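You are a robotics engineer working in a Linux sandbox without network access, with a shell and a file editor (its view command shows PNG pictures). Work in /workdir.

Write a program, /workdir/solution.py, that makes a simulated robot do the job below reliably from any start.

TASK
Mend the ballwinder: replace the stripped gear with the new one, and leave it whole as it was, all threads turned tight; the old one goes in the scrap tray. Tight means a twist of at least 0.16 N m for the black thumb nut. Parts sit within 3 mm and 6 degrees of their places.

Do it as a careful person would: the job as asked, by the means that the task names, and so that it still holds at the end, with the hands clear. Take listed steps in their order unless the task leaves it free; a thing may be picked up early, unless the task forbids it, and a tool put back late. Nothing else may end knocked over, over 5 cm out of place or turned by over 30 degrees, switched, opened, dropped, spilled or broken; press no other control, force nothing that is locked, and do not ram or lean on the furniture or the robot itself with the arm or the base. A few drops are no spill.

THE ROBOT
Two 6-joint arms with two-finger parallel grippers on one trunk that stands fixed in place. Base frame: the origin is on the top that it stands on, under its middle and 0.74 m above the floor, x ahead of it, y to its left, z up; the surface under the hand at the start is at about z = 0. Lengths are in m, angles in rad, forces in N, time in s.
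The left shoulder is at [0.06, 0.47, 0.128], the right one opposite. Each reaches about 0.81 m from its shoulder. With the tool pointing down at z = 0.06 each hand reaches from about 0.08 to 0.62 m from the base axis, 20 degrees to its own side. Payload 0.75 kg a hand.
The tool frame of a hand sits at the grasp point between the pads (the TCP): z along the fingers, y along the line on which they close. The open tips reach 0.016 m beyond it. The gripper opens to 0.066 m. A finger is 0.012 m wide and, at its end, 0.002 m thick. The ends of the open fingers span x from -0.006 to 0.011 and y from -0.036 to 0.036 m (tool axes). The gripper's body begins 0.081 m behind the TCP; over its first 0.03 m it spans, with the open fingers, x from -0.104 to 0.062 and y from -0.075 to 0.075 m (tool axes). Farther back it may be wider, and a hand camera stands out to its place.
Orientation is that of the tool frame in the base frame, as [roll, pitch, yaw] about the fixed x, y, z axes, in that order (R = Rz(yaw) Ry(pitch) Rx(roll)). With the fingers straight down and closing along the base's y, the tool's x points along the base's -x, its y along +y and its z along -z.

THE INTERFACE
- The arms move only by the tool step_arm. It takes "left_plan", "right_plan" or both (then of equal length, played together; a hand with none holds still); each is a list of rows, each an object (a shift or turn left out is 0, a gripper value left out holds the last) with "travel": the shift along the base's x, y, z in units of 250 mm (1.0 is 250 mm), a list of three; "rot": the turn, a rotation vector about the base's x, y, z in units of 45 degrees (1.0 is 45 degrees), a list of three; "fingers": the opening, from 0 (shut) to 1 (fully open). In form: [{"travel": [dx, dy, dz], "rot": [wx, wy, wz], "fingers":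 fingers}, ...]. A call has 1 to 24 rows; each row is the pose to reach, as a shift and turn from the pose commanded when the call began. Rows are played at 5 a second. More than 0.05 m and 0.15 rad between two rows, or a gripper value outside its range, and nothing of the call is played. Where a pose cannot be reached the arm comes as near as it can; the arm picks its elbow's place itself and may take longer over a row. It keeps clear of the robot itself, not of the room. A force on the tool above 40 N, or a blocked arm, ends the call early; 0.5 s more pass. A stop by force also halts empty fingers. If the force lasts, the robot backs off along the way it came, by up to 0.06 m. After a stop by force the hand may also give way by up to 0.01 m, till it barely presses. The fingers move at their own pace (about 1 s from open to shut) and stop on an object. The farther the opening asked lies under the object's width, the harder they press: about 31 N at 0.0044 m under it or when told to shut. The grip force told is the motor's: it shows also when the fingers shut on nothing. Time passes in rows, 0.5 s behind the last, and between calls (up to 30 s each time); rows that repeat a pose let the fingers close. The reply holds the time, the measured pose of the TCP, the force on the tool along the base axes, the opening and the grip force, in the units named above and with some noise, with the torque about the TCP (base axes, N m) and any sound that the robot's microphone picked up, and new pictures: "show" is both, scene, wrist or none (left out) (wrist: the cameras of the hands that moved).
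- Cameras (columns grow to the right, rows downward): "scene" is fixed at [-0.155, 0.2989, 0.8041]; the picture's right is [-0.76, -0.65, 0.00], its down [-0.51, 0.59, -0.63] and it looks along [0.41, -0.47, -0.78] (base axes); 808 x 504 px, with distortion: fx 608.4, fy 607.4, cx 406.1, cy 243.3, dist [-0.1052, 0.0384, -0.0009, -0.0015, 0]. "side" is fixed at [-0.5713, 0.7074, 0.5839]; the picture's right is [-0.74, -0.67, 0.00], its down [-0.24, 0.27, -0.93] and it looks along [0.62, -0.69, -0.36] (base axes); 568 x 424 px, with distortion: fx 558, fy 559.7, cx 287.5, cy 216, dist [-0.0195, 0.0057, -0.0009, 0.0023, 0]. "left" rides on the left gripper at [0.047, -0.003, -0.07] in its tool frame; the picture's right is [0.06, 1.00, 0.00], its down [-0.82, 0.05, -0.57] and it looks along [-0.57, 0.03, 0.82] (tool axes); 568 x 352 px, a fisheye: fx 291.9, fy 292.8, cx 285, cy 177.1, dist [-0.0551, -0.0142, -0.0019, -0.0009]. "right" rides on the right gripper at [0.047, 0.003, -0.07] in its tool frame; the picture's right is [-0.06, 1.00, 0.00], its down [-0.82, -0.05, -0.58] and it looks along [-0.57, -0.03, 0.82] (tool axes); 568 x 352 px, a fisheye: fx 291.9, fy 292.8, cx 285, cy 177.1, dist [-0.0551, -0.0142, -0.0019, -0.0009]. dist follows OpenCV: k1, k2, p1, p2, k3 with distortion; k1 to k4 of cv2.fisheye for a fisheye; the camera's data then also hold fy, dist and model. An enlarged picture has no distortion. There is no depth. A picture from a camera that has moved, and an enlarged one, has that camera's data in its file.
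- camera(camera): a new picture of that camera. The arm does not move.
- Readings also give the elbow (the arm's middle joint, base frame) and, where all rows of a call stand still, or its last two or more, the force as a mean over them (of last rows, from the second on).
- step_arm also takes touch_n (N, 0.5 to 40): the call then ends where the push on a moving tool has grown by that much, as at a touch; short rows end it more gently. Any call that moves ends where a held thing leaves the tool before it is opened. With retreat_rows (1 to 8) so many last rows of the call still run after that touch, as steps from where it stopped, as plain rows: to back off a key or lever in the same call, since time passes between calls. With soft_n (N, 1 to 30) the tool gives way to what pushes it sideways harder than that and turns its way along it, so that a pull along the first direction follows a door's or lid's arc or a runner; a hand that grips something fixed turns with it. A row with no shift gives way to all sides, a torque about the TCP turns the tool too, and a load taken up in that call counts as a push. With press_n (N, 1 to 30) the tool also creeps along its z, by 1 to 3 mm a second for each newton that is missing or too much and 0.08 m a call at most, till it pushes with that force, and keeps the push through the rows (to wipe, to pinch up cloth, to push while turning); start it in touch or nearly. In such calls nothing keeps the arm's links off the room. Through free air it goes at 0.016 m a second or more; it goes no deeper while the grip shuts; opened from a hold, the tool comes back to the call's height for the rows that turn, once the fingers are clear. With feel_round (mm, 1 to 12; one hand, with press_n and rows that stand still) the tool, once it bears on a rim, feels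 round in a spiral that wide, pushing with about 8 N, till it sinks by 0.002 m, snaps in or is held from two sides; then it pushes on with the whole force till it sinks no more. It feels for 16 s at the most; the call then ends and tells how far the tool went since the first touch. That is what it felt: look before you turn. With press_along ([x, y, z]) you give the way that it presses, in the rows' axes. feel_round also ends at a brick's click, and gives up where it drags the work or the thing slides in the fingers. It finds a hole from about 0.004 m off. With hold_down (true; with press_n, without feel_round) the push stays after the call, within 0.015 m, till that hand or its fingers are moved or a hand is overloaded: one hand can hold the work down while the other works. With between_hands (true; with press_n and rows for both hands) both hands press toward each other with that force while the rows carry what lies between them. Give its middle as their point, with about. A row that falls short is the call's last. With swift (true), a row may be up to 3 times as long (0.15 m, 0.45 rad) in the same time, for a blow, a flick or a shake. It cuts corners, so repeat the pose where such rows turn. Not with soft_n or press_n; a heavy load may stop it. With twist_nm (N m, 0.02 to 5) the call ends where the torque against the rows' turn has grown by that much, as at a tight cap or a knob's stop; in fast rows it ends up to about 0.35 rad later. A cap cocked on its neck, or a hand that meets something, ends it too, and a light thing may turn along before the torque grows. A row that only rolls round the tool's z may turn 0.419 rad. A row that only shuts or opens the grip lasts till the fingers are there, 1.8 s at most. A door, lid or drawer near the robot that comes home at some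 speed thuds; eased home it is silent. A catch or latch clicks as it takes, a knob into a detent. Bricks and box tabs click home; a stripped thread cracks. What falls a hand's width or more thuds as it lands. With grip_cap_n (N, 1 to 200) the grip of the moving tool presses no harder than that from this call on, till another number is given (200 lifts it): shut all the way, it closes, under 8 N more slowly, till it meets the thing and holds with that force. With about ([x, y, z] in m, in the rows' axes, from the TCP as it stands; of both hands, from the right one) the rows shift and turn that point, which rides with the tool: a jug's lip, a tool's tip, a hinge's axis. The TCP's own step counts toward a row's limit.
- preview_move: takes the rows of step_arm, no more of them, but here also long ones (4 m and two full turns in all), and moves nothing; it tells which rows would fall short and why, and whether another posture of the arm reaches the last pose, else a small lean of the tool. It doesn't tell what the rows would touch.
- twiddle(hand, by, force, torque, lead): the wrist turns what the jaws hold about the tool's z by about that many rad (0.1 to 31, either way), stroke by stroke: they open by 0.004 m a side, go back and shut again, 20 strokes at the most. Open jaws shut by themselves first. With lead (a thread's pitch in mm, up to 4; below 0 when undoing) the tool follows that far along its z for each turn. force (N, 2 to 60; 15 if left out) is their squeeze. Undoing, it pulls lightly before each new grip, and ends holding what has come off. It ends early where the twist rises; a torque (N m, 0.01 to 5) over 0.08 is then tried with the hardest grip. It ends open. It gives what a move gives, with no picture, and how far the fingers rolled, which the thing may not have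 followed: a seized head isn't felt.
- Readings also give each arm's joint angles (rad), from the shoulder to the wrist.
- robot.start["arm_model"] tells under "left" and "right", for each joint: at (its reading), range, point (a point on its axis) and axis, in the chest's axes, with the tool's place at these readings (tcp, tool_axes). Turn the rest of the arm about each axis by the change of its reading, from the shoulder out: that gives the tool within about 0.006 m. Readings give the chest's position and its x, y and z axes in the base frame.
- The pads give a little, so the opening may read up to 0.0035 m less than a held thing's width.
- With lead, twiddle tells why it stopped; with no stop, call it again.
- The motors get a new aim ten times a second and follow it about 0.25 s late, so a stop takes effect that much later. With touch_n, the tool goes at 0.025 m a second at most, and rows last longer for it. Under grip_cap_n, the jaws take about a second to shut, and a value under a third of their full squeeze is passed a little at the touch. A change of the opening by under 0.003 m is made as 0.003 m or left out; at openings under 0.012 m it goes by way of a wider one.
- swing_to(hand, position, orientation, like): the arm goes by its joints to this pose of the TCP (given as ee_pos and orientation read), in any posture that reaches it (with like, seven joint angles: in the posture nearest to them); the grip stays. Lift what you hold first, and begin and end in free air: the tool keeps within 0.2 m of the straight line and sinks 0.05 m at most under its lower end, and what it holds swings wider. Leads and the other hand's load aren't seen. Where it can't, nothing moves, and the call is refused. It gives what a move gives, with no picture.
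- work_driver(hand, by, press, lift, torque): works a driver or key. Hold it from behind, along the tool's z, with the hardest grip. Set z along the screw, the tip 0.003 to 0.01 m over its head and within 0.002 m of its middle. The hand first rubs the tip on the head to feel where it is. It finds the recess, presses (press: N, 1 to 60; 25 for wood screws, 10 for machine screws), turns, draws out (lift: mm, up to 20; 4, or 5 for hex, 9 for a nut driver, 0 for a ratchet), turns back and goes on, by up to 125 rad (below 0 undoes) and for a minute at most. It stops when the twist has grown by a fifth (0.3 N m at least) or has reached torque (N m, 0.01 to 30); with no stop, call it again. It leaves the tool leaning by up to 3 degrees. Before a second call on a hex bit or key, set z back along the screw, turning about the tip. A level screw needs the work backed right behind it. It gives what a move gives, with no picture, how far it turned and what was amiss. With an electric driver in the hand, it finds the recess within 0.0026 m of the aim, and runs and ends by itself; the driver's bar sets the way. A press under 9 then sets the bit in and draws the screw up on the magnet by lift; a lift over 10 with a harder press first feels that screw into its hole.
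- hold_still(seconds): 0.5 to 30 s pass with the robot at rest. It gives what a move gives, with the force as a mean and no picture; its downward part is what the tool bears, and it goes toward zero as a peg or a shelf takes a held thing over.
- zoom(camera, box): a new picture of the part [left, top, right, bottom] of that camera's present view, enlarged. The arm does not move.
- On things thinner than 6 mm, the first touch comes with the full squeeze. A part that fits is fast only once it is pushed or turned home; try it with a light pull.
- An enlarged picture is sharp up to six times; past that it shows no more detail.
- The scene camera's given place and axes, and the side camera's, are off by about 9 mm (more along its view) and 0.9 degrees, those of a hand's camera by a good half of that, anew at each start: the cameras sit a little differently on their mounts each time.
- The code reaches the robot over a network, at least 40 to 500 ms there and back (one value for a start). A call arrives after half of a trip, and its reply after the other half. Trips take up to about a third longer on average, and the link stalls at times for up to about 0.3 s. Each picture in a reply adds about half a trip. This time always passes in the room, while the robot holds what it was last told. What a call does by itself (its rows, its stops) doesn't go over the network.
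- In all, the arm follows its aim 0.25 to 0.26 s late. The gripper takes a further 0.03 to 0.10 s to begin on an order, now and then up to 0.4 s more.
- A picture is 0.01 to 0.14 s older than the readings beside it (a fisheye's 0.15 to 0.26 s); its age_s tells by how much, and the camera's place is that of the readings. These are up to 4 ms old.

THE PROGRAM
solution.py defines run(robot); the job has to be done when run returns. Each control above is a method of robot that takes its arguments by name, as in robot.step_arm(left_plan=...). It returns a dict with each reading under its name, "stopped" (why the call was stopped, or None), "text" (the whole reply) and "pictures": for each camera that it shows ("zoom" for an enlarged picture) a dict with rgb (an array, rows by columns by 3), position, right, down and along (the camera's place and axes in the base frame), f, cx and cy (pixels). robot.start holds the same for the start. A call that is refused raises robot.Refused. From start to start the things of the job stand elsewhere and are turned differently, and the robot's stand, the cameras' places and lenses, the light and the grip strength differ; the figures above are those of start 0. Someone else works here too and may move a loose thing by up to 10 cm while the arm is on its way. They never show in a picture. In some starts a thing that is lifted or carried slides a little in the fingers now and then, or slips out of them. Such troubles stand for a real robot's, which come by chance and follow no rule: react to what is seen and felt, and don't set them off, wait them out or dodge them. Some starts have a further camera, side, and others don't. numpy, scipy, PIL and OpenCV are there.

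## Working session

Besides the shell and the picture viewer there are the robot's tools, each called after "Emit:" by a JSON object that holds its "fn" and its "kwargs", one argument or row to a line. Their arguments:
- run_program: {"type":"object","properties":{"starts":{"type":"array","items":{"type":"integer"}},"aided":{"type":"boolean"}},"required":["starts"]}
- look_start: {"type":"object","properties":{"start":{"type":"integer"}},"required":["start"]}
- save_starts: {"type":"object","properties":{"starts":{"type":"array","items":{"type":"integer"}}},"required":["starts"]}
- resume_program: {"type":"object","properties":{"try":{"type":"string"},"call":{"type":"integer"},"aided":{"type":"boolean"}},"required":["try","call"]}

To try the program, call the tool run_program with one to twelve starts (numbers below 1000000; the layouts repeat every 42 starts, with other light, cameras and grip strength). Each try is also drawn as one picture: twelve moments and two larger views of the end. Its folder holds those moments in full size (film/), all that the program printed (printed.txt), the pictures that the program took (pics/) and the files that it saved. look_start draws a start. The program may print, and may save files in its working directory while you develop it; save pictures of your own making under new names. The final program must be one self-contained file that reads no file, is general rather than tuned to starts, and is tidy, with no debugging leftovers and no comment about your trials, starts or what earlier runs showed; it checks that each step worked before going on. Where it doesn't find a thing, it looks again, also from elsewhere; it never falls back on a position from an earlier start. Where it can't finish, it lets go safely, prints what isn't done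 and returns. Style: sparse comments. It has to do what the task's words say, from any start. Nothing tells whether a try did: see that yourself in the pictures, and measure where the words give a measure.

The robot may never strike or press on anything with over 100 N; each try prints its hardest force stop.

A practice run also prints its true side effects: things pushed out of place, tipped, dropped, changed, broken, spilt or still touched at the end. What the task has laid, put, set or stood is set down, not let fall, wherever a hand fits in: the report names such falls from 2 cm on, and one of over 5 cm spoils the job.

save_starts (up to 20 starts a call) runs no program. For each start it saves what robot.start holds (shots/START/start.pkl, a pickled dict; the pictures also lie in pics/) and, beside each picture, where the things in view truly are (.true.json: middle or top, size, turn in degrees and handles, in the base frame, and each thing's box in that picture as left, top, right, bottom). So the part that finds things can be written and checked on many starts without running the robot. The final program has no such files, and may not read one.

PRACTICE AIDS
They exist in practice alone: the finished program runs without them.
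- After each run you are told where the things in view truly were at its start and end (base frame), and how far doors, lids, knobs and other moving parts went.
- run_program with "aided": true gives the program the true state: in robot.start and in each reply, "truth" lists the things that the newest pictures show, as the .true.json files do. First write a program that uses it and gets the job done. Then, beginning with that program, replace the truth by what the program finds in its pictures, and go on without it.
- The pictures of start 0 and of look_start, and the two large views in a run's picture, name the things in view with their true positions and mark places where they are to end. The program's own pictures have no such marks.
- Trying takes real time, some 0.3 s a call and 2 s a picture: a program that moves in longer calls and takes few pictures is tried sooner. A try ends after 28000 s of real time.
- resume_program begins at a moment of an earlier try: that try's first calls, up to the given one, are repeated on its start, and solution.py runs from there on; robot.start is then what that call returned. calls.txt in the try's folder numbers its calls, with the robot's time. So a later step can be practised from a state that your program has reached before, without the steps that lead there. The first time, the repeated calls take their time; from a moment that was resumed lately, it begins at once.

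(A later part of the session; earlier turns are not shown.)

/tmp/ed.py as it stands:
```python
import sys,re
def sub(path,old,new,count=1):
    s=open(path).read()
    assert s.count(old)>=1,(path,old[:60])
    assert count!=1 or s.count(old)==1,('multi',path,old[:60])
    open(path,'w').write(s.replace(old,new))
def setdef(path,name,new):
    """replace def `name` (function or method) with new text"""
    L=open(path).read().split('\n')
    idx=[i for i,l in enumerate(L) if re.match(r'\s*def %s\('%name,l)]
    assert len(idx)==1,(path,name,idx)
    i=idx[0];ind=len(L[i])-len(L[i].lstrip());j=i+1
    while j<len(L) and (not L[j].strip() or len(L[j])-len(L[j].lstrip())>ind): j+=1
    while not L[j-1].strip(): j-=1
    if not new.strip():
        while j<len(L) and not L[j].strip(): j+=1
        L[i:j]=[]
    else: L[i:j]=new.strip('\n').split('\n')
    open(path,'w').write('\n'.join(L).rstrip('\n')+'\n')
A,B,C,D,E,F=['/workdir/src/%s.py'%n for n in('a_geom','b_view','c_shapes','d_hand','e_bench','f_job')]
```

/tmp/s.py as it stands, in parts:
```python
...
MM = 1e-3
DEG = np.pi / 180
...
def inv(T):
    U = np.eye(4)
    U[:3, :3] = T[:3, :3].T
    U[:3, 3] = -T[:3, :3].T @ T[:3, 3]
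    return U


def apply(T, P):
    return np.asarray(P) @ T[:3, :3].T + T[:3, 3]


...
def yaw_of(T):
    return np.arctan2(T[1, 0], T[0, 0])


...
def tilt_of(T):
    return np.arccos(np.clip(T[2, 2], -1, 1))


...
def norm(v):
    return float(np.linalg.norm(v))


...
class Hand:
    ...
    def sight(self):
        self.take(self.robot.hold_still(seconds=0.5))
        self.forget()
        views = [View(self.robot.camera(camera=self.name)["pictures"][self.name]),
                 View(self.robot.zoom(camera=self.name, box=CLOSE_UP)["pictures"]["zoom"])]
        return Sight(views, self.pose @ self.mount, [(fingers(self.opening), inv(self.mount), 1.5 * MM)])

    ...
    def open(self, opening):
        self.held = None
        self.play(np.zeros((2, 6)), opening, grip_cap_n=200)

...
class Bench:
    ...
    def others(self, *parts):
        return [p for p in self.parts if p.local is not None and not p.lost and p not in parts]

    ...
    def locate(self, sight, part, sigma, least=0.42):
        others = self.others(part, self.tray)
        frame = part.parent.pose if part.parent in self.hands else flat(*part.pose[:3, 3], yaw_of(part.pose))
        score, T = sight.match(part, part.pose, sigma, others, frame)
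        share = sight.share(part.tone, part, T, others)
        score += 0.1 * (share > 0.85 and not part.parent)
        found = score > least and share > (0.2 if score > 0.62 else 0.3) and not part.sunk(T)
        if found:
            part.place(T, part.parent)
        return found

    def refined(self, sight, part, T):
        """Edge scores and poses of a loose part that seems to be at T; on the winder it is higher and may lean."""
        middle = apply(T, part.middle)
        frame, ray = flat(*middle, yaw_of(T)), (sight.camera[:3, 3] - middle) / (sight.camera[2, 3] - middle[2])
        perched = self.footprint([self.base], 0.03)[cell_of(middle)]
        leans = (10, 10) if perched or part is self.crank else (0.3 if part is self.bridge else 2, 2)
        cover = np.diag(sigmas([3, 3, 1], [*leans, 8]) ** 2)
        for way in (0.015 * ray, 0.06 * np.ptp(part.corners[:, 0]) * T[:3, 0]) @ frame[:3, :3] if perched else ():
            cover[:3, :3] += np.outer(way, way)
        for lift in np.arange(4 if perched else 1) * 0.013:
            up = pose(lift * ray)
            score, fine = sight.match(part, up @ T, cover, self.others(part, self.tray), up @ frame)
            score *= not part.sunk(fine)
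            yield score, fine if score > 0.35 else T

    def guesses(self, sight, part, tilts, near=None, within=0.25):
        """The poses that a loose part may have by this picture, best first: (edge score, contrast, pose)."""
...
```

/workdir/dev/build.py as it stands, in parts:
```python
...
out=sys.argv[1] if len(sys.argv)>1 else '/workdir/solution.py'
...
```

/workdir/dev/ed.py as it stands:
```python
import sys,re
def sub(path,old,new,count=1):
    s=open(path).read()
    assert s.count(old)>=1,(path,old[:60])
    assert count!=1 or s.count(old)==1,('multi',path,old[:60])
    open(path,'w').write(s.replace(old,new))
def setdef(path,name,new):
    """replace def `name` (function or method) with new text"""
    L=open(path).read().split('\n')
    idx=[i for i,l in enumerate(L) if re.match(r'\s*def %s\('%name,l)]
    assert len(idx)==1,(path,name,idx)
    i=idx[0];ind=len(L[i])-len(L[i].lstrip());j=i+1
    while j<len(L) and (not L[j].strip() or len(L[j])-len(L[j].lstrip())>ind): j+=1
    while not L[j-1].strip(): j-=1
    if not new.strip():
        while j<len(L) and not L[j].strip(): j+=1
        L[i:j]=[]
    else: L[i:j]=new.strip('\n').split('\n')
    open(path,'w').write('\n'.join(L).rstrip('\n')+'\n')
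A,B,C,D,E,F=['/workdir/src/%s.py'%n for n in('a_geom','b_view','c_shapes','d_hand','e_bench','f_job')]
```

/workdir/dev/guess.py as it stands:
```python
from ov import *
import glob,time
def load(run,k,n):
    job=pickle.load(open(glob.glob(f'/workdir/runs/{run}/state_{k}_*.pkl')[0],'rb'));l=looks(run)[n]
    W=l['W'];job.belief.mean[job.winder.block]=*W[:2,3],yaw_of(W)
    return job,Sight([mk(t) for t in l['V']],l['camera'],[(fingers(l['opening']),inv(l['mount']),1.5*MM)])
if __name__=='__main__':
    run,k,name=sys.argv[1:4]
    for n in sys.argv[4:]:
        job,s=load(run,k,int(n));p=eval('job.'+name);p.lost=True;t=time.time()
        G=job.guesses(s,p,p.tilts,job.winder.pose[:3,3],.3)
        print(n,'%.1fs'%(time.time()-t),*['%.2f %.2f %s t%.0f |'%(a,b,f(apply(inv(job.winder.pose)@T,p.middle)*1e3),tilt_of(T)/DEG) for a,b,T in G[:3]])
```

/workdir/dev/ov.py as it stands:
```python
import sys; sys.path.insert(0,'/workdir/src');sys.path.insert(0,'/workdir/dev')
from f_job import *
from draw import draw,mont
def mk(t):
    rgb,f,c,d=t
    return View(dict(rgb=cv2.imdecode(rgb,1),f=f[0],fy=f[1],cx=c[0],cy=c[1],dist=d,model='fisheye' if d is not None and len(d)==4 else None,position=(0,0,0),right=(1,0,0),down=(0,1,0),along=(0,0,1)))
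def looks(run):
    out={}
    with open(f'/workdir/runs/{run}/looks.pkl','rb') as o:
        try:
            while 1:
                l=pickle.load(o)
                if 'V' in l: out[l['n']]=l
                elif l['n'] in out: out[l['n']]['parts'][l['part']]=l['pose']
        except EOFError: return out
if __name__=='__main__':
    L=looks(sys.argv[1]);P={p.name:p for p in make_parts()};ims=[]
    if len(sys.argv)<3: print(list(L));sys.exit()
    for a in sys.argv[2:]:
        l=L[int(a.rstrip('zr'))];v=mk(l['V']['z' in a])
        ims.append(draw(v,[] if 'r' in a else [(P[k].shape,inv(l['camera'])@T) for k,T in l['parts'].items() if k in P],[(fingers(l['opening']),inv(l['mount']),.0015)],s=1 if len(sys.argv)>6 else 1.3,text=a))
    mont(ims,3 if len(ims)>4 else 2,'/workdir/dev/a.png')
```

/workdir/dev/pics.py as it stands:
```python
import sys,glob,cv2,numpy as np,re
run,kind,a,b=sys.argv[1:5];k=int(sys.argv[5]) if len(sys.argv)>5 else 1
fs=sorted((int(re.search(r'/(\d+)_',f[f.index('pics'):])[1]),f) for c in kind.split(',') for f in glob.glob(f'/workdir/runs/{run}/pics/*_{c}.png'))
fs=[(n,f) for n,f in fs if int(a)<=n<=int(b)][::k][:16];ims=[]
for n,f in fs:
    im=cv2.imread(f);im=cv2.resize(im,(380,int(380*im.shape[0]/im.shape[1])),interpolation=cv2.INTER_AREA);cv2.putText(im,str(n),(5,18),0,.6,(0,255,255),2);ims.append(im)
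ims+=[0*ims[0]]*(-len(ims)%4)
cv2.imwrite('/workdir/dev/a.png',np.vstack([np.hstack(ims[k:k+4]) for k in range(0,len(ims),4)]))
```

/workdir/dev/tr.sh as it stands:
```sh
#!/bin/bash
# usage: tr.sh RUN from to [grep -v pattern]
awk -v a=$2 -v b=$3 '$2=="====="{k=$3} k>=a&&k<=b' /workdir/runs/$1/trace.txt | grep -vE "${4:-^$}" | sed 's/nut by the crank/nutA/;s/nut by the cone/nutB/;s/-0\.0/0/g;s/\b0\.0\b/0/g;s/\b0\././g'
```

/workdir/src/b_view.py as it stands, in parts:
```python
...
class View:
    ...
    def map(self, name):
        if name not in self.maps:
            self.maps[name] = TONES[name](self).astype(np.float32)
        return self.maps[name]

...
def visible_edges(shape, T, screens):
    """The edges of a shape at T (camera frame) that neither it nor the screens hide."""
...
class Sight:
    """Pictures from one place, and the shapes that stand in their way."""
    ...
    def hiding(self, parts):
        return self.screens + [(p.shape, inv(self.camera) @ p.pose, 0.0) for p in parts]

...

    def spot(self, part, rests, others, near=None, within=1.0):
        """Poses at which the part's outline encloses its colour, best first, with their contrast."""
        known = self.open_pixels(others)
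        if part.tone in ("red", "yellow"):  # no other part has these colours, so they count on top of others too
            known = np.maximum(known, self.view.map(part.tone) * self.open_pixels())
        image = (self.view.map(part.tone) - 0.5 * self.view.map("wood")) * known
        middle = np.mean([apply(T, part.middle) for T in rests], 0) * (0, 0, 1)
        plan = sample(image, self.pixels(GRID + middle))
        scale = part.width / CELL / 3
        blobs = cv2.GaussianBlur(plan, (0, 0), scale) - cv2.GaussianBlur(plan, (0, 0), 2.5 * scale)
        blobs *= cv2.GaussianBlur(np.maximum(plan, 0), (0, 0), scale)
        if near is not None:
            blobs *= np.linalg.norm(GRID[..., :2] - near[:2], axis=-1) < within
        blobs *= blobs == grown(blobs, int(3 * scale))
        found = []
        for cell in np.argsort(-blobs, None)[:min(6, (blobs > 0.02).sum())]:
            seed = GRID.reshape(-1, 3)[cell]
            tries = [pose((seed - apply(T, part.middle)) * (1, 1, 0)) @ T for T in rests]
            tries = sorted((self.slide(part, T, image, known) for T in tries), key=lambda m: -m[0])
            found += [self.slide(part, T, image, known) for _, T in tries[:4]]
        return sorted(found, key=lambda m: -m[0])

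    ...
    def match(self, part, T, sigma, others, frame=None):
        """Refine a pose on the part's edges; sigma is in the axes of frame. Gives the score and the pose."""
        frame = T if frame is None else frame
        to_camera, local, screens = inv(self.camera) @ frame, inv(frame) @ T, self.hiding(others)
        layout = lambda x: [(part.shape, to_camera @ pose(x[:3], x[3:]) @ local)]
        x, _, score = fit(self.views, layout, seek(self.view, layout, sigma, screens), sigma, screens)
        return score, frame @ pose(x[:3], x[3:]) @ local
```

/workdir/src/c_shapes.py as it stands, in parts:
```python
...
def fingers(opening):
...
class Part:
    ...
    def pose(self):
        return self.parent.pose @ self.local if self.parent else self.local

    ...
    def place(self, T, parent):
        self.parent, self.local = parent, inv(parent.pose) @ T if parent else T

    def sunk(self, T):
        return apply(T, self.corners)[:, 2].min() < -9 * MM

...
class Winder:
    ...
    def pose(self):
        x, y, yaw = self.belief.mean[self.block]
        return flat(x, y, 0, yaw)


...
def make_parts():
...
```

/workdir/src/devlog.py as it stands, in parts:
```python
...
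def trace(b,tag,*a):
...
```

```bash
cd /workdir/dev && export PYTHONWARNINGS=ignore && python3 - <<'EOF'
from ed import *
sub('guess.py',"    W=l['W'];","    for p,q in zip(job.parts,make_parts()): p.__dict__.update({a:b for a,b in q.__dict__.items() if a not in ('parent','local','lost','fast','parked')})\n    W=l['W'];")
EOF
python3 guess.py 057_start258 11 crank 1325 1373 1400 1448 1475 1965 2070 2076 2138 2144
```

```text
1325 6.9s 0.74 0.82 [-83.0 -14.6 43.0] t180 | 0.74 0.72 [-83.0 -14.6 43.0] t180 | 0.71 0.71 [-67.6 -10.7 21.6] t148 |
1373 6.1s 0.89 0.79 [-43.4 2.7 40.9] t178 | 0.88 0.80 [-79.3 -13.9 40.1] t178 | 0.91 0.73 [-37.1 -7.9 17.0] t177 |
1400 2.0s 0.66 0.69 [-47.2 -3.1 43.4] t180 | 0.66 0.70 [-47.2 -3.2 43.5] t180 | 0.55 0.65 [-49.1 -9.1 44.0] t180 |
1448 5.8s 0.88 0.74 [-81.9 -14.9 41.6] t179 | 0.88 0.74 [-81.8 -14.9 41.5] t179 | 0.88 0.73 [-81.8 -14.9 41.6] t179 |
1475 6.2s 0.88 0.73 [-82.7 -15.2 43.4] t179 | 0.87 0.68 [-82.7 -15.2 43.5] t179 | 0.61 0.73 [-51.1 12.3 43.5] t179 |
1965 7.4s 0.75 0.71 [-89.6 -14.0 30.3] t150 | 0.71 0.77 [-88.9 -14.0 31.5] t150 | 0.69 0.78 [-82.8 -14.3 41.9] t179 |
2070 7.3s 0.76 1.05 [-79.3 -17.7 42.2] t179 | 0.77 1.02 [-79.4 -17.9 41.9] t179 | 0.77 0.89 [-79.4 -17.9 41.9] t180 |
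2076 6.1s 0.76 0.77 [-78.8 -18.1 43.3] t180 | 0.76 0.72 [-78.8 -18.0 43.3] t180 | 0.76 0.73 [-78.8 -18.1 43.4] t180 |
2138 7.1s 0.82 0.98 [-93.1 -32.4 13.3] t138 | 0.78 1.06 [-79.1 -17.5 42.8] t179 | 0.78 1.05 [-79.1 -17.5 42.8] t179 |
2144 5.8s 0.71 0.73 [-119.3 16.4 12.7] t82 | 0.59 0.72 [-90.2 -9.9 12.6] t97 | 0.54 0.73 [-79.4 -19.0 42.8] t176 |
```

```bash
cd /workdir/dev && cat > allguess.py <<'EOF'
import sys,re,glob,warnings;warnings.simplefilter('ignore')
from ov import *
from multiprocessing import Pool
cv2.setNumThreads(1)
def one(run):
    L=looks(run);job=pickle.load(open(glob.glob(f'/workdir/runs/{run}/state_1_*.pkl')[0],'rb'));out=[];lines=open(f'/workdir/runs/{run}/trace.txt').read().split('\n');cnt={};lost=None
    for p,q in zip(job.parts,make_parts()): p.__dict__.update({a:b for a,b in q.__dict__.items() if a not in ('parent','local','lost','fast','parked')})
    for prev,ln in zip(lines,lines[1:]):
        m=re.match(r'(\d+) locate (.*?) \[.*true-est \[(.*)\] tilt (\S+)',ln)
        if not m or not(' spot ' in prev or m[4].startswith('180')) or int(m[1]) not in L: continue
        l=L[int(m[1])];part,=[p for p in job.parts if p.name==m[2]];W=l['W'];job.belief.mean[job.winder.block]=*W[:2,3],yaw_of(W)
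        mid=MID.get(part.name,(0,0,.01));true=apply(inv(W)@l['parts'][part.name],mid)+np.array(m[3].split(),float)*MM
        if not (abs(true[:2])<(.15,.08)).all(): continue
        key=(part.name,*np.round(true/.02));cnt[key]=cnt.get(key,0)+1
        if cnt[key]>(8 if m[4].startswith('180') else 2): continue
        for p in job.parts:
            p.lost=p.name not in l['parts'] or p is part
            if not p.lost: p.place(l['parts'][p.name],None)
        s=Sight([mk(t) for t in l['V']],l['camera'],[(fingers(l['opening']),inv(l['mount']),1.5*MM)]);G=[]
        for sc,c,T in job.guesses(s,part,part.tilts,apply(W,true),.1):
            a,b=(len(visible_edges(part.shape,inv(s.camera)@T,s.hiding(o))[0]) for o in (job.others(part,job.tray),[]))
            G.append((sc,c,a/max(b,1),norm(apply(inv(W)@T,mid)-true)/MM,abs(tilt_of(T)/DEG-float(m[4]))))
        out.append((run,int(m[1]),part.name,np.array(G).reshape(-1,5)))
    return out
if __name__=='__main__':
    pickle.dump(sum(Pool(2).map(one,sys.argv[2:],1),[]),open(sys.argv[1],'wb'))
EOF
export OMP_NUM_THREADS=1 OPENBLAS_NUM_THREADS=1; time python3 allguess.py /tmp/g.pkl $(ls ../runs | grep -E '^05[457]_') && cat > /tmp/ev.py <<'EOF'
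import pickle,numpy as np,sys
R=pickle.load(open(sys.argv[1],'rb'));print(len(R))
for w in (0,.2,.4,.6,.8,1):
    t={}
    for run,n,name,G in R:
        k=name[:3];t.setdefault(k,[0,0,0])
        v=G[:,0]*(1-w+w*G[:,2])+G[:,1]/2
        if not len(G) or v.max()<.85: t[k][2]+=1;continue
        g=G[v.argmax()];t[k][0 if g[3]<9 and g[4]<25 else 1]+=1
    print(w,t,np.sum(list(t.values()),0))
EOF
python3 /tmp/ev.py /tmp/g.pkl
```

```text
100
0 {'nut': [24, 12, 11], 'cra': [18, 8, 0], 'new': [4, 2, 0], 'bri': [6, 2, 3], 'con': [4, 0, 2], 'str': [2, 0, 2]} [58 24 18]
0.2 {'nut': [24, 11, 12], 'cra': [20, 6, 0], 'new': [4, 2, 0], 'bri': [6, 2, 3], 'con': [4, 0, 2], 'str': [2, 0, 2]} [60 21 19]
0.4 {'nut': [24, 10, 13], 'cra': [21, 5, 0], 'new': [4, 2, 0], 'bri': [6, 2, 3], 'con': [4, 0, 2], 'str': [2, 0, 2]} [61 19 20]
0.6 {'nut': [24, 10, 13], 'cra': [21, 5, 0], 'new': [4, 2, 0], 'bri': [6, 2, 3], 'con': [4, 0, 2], 'str': [2, 0, 2]} [61 19 20]
0.8 {'nut': [24, 10, 13], 'cra': [21, 5, 0], 'new': [4, 2, 0], 'bri': [6, 2, 3], 'con': [4, 0, 2], 'str': [2, 0, 2]} [61 19 20]
1 {'nut': [24, 10, 13], 'cra': [21, 5, 0], 'new': [4, 2, 0], 'bri': [6, 2, 3], 'con': [4, 0, 2], 'str': [2, 0, 2]} [61 19 20]
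real	2m44.081s
user	4m33.318s
sys	0m5.400s
```

```bash
cd /workdir && python3 - <<'EOF'
import sys; sys.path.insert(0,'dev')
from ed import *
sub(B,'''    def spot(self, part, rests,''','''    def exposed(self, part, T, others):
        """The share of the part's edges at T that the others leave in view."""
        some, whole = (len(visible_edges(part.shape, inv(self.camera) @ T, self.hiding(o))[0]) for o in (others, ()))
        return some / max(whole, 1)

    def spot(self, part, rests,''')
sub(E,'''        for lift in np.arange(4 if perched else 1) * 0.013:
            up = pose(lift * ray)
            score, fine = sight.match(part, up @ T, cover, self.others(part, self.tray), up @ frame)
            score *= not part.sunk(fine)
            yield score, fine if score > 0.35 else T''','''        others = self.others(part, self.tray)
        for lift in np.arange(4 if perched else 1) * 0.013:
            up = pose(lift * ray)
            score, fine = sight.match(part, up @ T, cover, others, up @ frame)
            score *= not part.sunk(fine)
            yield score * (0.6 + 0.4 * sight.exposed(part, fine, others)), fine if score > 0.35 else T''')
EOF
cd dev; export OMP_NUM_THREADS=1 OPENBLAS_NUM_THREADS=1; python3 allguess.py /tmp/g2.pkl $(ls ../runs | grep -E '^05[457]_') && python3 /tmp/ev.py /tmp/g2.pkl | head -1; python3 - <<'EOF'
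import pickle,numpy as np
np.set_printoptions(precision=2,suppress=True)
for run,n,name,G in pickle.load(open('/tmp/g2.pkl','rb')):
    if len(G) and G[0,0]+G[0,1]/2>.85 and not(G[0,3]<9 and G[0,4]<25):
        ok=G[(G[:,3]<9)&(G[:,4]<25)];print(run,n,name,G[0],ok[:1])
EOF
```

```text
100
054_start166 430 crank [  0.78   0.79   0.88  17.3  152.53] [[0.69 0.76 1.   1.37 1.64]]
054_start190 608 crank [ 0.66  0.86  1.   14.54 28.39] [[0.71 0.73 1.   1.53 0.57]]
054_start190 1515 crank [ 0.72  0.85  1.   14.08 29.28] [[0.67 0.73 1.   2.08 0.93]]
054_start191 480 nut by the crank [  0.71   0.88   0.85   2.79 179.06] [[0.68 0.85 0.84 0.75 0.77]]
054_start42 846 nut by the crank [  0.86   1.07   1.     3.44 176.57] [[0.8  1.03 1.   1.41 2.47]]
054_start42 850 nut by the crank [  0.8    1.02   1.     3.97 173.85] [[0.72 0.96 1.   2.31 2.92]]
054_start69 511 bridge [  0.81   1.26   1.   100.56   0.64] []
054_start69 516 bridge [  0.83   1.21   1.   102.06   0.91] []
055_start198 849 new gear [  0.85   0.82   1.     9.8  179.65] [[0.87 0.76 1.   0.86 0.33]]
055_start198 854 new gear [  0.88   0.85   0.98   9.85 179.63] [[0.9  0.77 0.99 0.49 0.33]]
057_start253 1100 nut by the cone [  0.88   1.16   1.   103.8  178.48] []
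057_start253 1107 nut by the cone [  0.9    1.28   1.   105.26 178.28] []
057_start257 1198 nut by the cone [  0.66   0.76   1.     2.39 178.17] []
057_start257 1209 nut by the cone [  0.59   0.79   1.     3.17 173.72] []
057_start257 1228 nut by the cone [  0.74   0.76   1.     2.33 178.6 ] [[0.45 0.78 1.   1.48 6.54]]
057_start257 1265 nut by the cone [  0.61   0.72   1.     2.23 171.91] [[0.52 0.73 1.   1.41 6.28]]
057_start258 373 crank [  0.75   0.87   0.91  13.68 152.51] [[0.69 0.86 0.96 2.71 0.06]]
057_start258 1400 crank [ 0.61  0.69  0.81 36.66  0.1 ] []
```

```bash
cd /workdir && python3 - <<'EOF'
import glob,re
for r in sorted(glob.glob('runs/05[457]_*')):
    last={};step=0;conf=[]
    for ln in open(r+'/trace.txt'):
        if m:=re.search(r'===== (\d+) ',ln): step=int(m[1])
        if m:=re.match(r'(\d+) locate (.*?) \[.*True true-est \[(.*)\] tilt (\S+)',ln): last[m[2]]=m[4]
    print(r[5:],step,{k[:3]+k[-3:]:v for k,v in last.items() if k!='tray'})
EOF
for a in "055_start198 849 960 new" "054_start42 846 960 nutA" "057_start257 1190 1330 nutB"; do set -- $a; echo $1; dev/tr.sh $1 0 13 'sink|hand up|look|route' | awk -v a=$2 -v b=$3 '$1>=a&&$1<=b' | grep -E "$4|SETB" | grep -v False | awk '!(/spot/ && seen[$1]++)' | sed -E 's/\[[^]]*\]//' | cut -c1-110 | head -24; done
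```

```text
054_start165 13 {'conone': '0', 'nutone': '0', 'craank': '0', 'nutank': '0', 'bridge': '0', 'strear': '1', 'newear': '0'}
054_start166 13 {'conone': '0', 'nutone': '0', 'craank': '0', 'nutank': '0', 'bridge': '0', 'strear': '0', 'newear': '0'}
054_start167 8 {'conone': '0', 'nutone': '0', 'craank': '4', 'nutank': '0', 'bridge': '90', 'strear': '0', 'newear': '0'}
054_start168 13 {'conone': '0', 'nutone': '0', 'craank': '0', 'nutank': '0', 'bridge': '0', 'strear': '0', 'newear': '0'}
054_start190 13 {'conone': '0', 'nutone': '0', 'craank': '0', 'nutank': '0', 'bridge': '0', 'strear': '0', 'newear': '0'}
054_start191 12 {'conone': '100', 'nutone': '0', 'craank': '0', 'nutank': '0', 'bridge': '0', 'strear': '0', 'newear': '0'}
054_start192 1 {'conone': '100'}
054_start193 13 {'conone': '0', 'nutone': '0', 'craank': '0', 'nutank': '0', 'bridge': '0', 'strear': '0', 'newear': '0'}
054_start42 13 {'conone': '0', 'nutone': '0', 'craank': '0', 'nutank': '0', 'bridge': '0', 'strear': '0', 'newear': '0'}
054_start69 13 {'conone': '0', 'nutone': '0', 'craank': '0', 'nutank': '0', 'bridge': '0', 'strear': '0', 'newear': '0'}
055_start192 13 {'conone': '0', 'nutone': '0', 'craank': '0', 'nutank': '0', 'bridge': '0', 'strear': '0', 'newear': '0'}
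055_start194 13 {'conone': '0', 'nutone': '0', 'craank': '1', 'nutank': '0', 'bridge': '0', 'strear': '0', 'newear': '0'}
055_start195 13 {'conone': '0', 'nutone': '0', 'craank': '0', 'nutank': '0', 'bridge': '0', 'strear': '0', 'newear': '0'}
055_start196 13 {'conone': '0', 'nutone': '0', 'craank': '0', 'nutank': '0', 'bridge': '0', 'strear': '0', 'newear': '0'}
055_start198 13 {'conone': '0', 'nutone': '0', 'craank': '0', 'nutank': '0', 'bridge': '0', 'strear': '0', 'newear': '0'}
055_start199 13 {'conone': '0', 'nutone': '0', 'craank': '0', 'nutank': '0', 'bridge': '0', 'strear': '0', 'newear': '0'}
057_start252 13 {'conone': '0', 'nutone': '0', 'craank': '0', 'nutank': '0', 'bridge': '180', 'strear': '0', 'newear': '0'}
057_start253 13 {'conone': '0', 'nutone': '0', 'newear': '0', 'craank': '0', 'nutank': '0', 'bridge': '0', 'strear': '0'}
057_start254 13 {'conone': '0', 'nutone': '0', 'craank': '0', 'nutank': '0', 'bridge': '0', 'strear': '0', 'newear': '0'}
057_start255 13 {'conone': '0', 'nutone': '0', 'craank': '0', 'nutank': '0', 'bridge': '0', 'strear': '0', 'newear': '0'}
057_start256 1 {'conone': '100', 'newear': '0'}
057_start257 13 {'conone': '0', 'nutone': '180', 'newear': '0', 'craank': '0', 'nutank': '0', 'bridge': '0', 'strear': '0'}
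057_start258 11 {'conone': '0', 'nutone': '0', 'craank': '4', 'nutank': '0', 'bridge': '0', 'strear': '0', 'newear': '0'}
057_start259 13 {'conone': '0', 'nutone': '0', 'craank': '0', 'nutank': '0', 'newear': '0', 'bridge': '0', 'strear': '0'}
055_start198
849 spot new gear  tilt 180 .83 .85 true-est [-.6 .3 9.8] tilt 0
854 spot new gear  tilt 180 .86 .89 true-est [-.5 0 9.9] tilt 0
861 locate new gear  .99 .88 True true-est [.1 .1 10] tilt 0
866 locate new gear  .90 .88 True true-est [.2 .2 10.2] tilt 0
870 locate new gear  .95 .87 True true-est [.5 .1 10.2] tilt 0
880 locate new gear  .80 .88 True true-est [.8 1.1 10.3] tilt 1
880 place new gear  89 22
886 locate new gear  .70 .97 True true-est [.3 -9.8 2.6] tilt 70
906 spot new gear  tilt 0 1.34 .92 true-est [1.4 -1.4 -.2] tilt 0
911 spot new gear  tilt 0 1.32 .92 true-est [1.7 -1.6 -.2] tilt 0
916 locate new gear  1.01 .89 True true-est [1.5 -2.7 -1] tilt 0
921 locate new gear  1.02 .87 True true-est [1.3 -2.4 -.6] tilt 0
925 locate new gear  1.02 .86 True true-est [1.4 -2.2 -.8] tilt 0
932 locate new gear  .86 .88 True true-est [1.1 -1.7 -.9] tilt 0
932 place new gear  135 18
938 locate new gear  .88 .90 True true-est [1.4 -3.1 -1.1] tilt 1
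954 locate new gear  1.00 .88 True true-est [1 -2.7 -1] tilt 0
960 locate new gear  1.06 .93 True true-est [.7 -3 -1.1] tilt 0
054_start42
846 locate nutA  .91 .92 True true-est [-0 -1.4 -.1] tilt 180
850 locate nutA  .86 .92 True true-est [-.1 -1.4 .3] tilt 180
854 locate nutA  .79 .92 True true-est [.4 -1.7 -.1] tilt 180
860 locate nutA  .78 .91 True true-est [1 -2.1 -1.5] tilt 179
860 place nutA  132 28
866 locate nutA  .82 .97 True true-est [2.4 -3 0] tilt 87
880 locate nutA  .94 .95 True true-est [2.7 -3.7 .9] tilt 90
886 spot nutA  tilt 90 1.08 .81 true-est [1.4 -.9 -.2] tilt 90
891 spot nutA  tilt 90 1.04 .80 true-est [1.7 -1 -.3] tilt 90
896 locate nutA  .94 .94 True true-est [1.2 -2.3 -.7] tilt 90
900 locate nutA  .95 .95 True true-est [1.6 -2.8 -1] tilt 90
905 locate nutA  .92 .94 True true-est [2.8 -3.3 -1.9] tilt 90
913 locate nutA  .84 .95 True true-est [2.9 -3.4 -2.7] tilt 90
913 place nutA  -45 28
918 locate nutA  .83 .92 True true-est [4.8 -5.2 -1.3] tilt 39
936 spot nutA  tilt 0 1.15 .95 true-est [1.1 -1.1 .4] tilt 0
941 spot nutA  tilt 0 1.09 .93 true-est [1.6 -1 .2] tilt 0
946 locate nutA  1.02 .91 True true-est [2.5 -2.9 -1.8] tilt 0
951 locate nutA  1.00 .92 True true-est [3.3 -2.6 -2.2] tilt 0
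955 locate nutA  .97 .93 True true-est [3.5 -1.1 -1.7] tilt 0
057_start257
1192 locate nutB  .63 .97 True true-est [.1 0 3.8] tilt 180
1198 locate nutB  .61 .95 True true-est [.4 .1 1.8] tilt 180
1209 locate nutB  .77 .96 True true-est [.3 .1 3.1] tilt 180
1218 locate nutB  .62 .96 True true-est [.4 .1 2.5] tilt 180
1228 locate nutB  .72 .96 True true-est [.4 .1 2.2] tilt 180
1240 locate nutB  .52 .96 True true-est [.5 .3 2.6] tilt 180
1251 locate nutB  .58 .96 True true-est [.5 .2 2.1] tilt 180
1265 locate nutB  .70 .97 True true-est [.2 0 2.2] tilt 180
1280 locate nutB  .67 .97 True true-est [.3 .1 3] tilt 180
1293 locate nutB  .60 .96 True true-est [.3 .1 2.4] tilt 180
1306 locate nutB  .59 .96 True true-est [.3 .1 2.2] tilt 180
1319 locate nutB  .60 .96 True true-est [-.3 -0 2] tilt 180
1330 locate nutB  .63 .95 True true-est [.2 -.4 1.4] tilt 180
```

```bash
cd /workdir && dev/tr.sh 057_start257 10 10 'sink|hand up|look|route' | awk '$1<=1200' | grep -E "nutB|SETB|DROP|hand shut|LANDED" | grep -v False | sed -E '/spot|locate/s/\[[^]]*\]//' | cut -c1-120 | head -60; ls runs/056_start231/film; python3 dev/pics.py 056_start231 zoom 0 1 2>/dev/null; ls runs/056_start231/pics | grep zoom.png | awk -F_ '{print $1}' | sort -n | tail -24 | tr '\n' ' '
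```

```text
944 ===== 10 tighten the nutB t=937 real=1234
952 locate nutB  .96 .92 True true-est [-5.7 12.9 7] tilt 130
957 locate nutB  .92 .95 True true-est [-5.5 13 7.6] tilt 130
961 locate nutB  .91 .97 True true-est [-5.4 13.3 7.9] tilt 130
965 locate nutB  .84 .98 True true-est [-5.3 13.3 8.3] tilt 130
969 hand shut r tip [317.6 -113.7 2.8] ax [.1 .2] roll .4 F [.9 4.0 0] Tz .01 op 23.8
973 locate nutB  .71 .96 True true-est [.2 .7 1.5] tilt 180
974 DROP nutB [183.1 -8.0 76.0]
975 SETBACK the nutB slipped out of the fingers
985 spot nutB  tilt 179 1.19 .89 true-est [-1 -.3 .4] tilt 180
985 spot nutB  tilt 0 1.18 .84 true-est [-2.7 .8 1] tilt 180
985 spot nutB  tilt 89 1.12 .47 true-est [-2.9 .7 -4.2] tilt 180
990 spot nutB  tilt 179 1.19 .89 true-est [-2.3 -.1 0] tilt 180
990 spot nutB  tilt 1 1.20 .81 true-est [-3.5 .3 1.5] tilt 180
990 spot nutB  tilt 91 1.10 .45 true-est [-8.9 1.1 -4] tilt 180
995 locate nutB  .98 .94 True true-est [-2 -.8 -1.6] tilt 180
1000 locate nutB  .96 .96 True true-est [-3.3 -2 -2.8] tilt 180
1004 locate nutB  .95 .96 True true-est [-4.3 -2.8 -3.2] tilt 180
1008 locate nutB  .86 .93 True true-est [-4.6 -2.9 -2.3] tilt 180
1014 hand shut r tip [192.1 28.4 3.4] ax [.2 0] roll 1.2 F [.7 .6 -1.0] Tz .02 op 22.7
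1018 locate nutB  .86 .96 True true-est [-4.1 -2.3 -1.9] tilt 180
1018 place nutB [202.5 -320.0] -128 20
1023 locate nutB  .78 .97 True true-est [-2.2 -.2 -4.1] tilt 131
1031 SETBACK something is in the way under the nutB
1038 locate nutB  .78 .97 True true-est [-2.4 -.5 -3.8] tilt 131
1038 place nutB [137.4 -293.3] -23 22
1044 locate nutB  .73 .98 True true-est [-4.7 -1.9 -3.3] tilt 131
1052 SETBACK something is in the way under the nutB
1055 locate nutB  .72 .98 True true-est [-4.2 -2 -2.7] tilt 131
1055 place nutB [37.3 -262.5] 67 20
1056 SETBACK the right arm was stopped on its way
1059 locate nutB  .71 .98 True true-est [-4.1 -1.4 -3.1] tilt 131
1059 place nutB [37.3 -262.6] 67 20
1060 SETBACK the right arm was stopped on its way
1063 locate nutB  .70 .98 True true-est [-4.1 -1.8 -2.3] tilt 131
1063 place nutB [37.3 -262.6] 67 20
1068 locate nutB  .75 .98 True true-est [-2.7 -2.2 -1.4] tilt 131
1090 spot nutB  tilt 180 1.35 .91 true-est [-3.3 3.6 6.2] tilt 131
1090 spot nutB  tilt 0 1.33 .84 true-est [-4.8 2.6 6.6] tilt 131
1090 spot nutB  tilt 90 1.25 .54 true-est [-2.7 1.9 1.8] tilt 131
1095 spot nutB  tilt 180 1.31 .88 true-est [-3.9 5.6 5.5] tilt 131
1095 spot nutB  tilt 0 1.32 .81 true-est [-5.1 5.4 7.2] tilt 131
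1095 spot nutB  tilt 90 1.21 .35 true-est [-9 4.2 1.8] tilt 131
1101 locate nutB  .93 .97 True true-est [-4.4 4.8 4.1] tilt 131
1106 locate nutB  .92 .98 True true-est [-4.7 4.7 4] tilt 131
1111 locate nutB  .90 .98 True true-est [-4.8 4.7 4.1] tilt 131
1129 SETBACK there was no room round the nutB
1139 spot nutB  tilt 179 1.38 .85 true-est [-3.2 2 .2] tilt 180
1139 spot nutB  tilt 1 1.36 .85 true-est [-3.6 1.1 .7] tilt 180
1139 spot nutB  tilt 90 1.15 .46 true-est [-2.3 -3.8 -4.2] tilt 180
1144 spot nutB  tilt 0 1.24 .83 true-est [-4 2.6 1] tilt 180
1144 spot nutB  tilt 180 1.22 .81 true-est [-2.6 2.4 -.5] tilt 180
1144 spot nutB  tilt 91 1.16 .46 true-est [-9.5 2 -4.3] tilt 180
1149 locate nutB  .95 .92 True true-est [-2.9 3.4 1.1] tilt 180
1154 locate nutB  .89 .95 True true-est [-3.1 3.4 1.6] tilt 180
1158 locate nutB  .84 .96 True true-est [-3.3 2.9 1.7] tilt 180
1162 locate nutB  .78 .97 True true-est [-3.4 3.2 2] tilt 180
1163 hand shut r tip [338.7 -77.4 3.7] ax [.1 .2] roll 0 F [-.2 .1 1.8] Tz .05 op 23.8
1167 locate nutB  .68 .95 True true-est [-2.6 3.3 1] tilt 179
1175 locate nutB  .66 .97 True true-est [.7 .2 3] tilt 179
00_0s.png
01_89s.png
02_288s.png
03_572s.png
04_814s.png
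05_1187s.png
06_1646s.png
07_1976s.png
08_2273s.png
09_2666s.png
10_3328s.png
11_3665s.png
2618 2630 2637 2642 2646 2656 2661 2664 2669 2685 2697 2702 2711 2716 2721 2727 2732 2738 2758 2763 2767 2786 2794 2799 
```

```bash
cd /workdir && python3 dev/ov.py 057_start257 1144zr 1154zr 1167zr 1023r 1044r 1068r 2>/dev/null; cp dev/a.png dev/b.png; python3 dev/pics.py 056_start231 zoom 2300 2800 4
```

```text
(no output)
```

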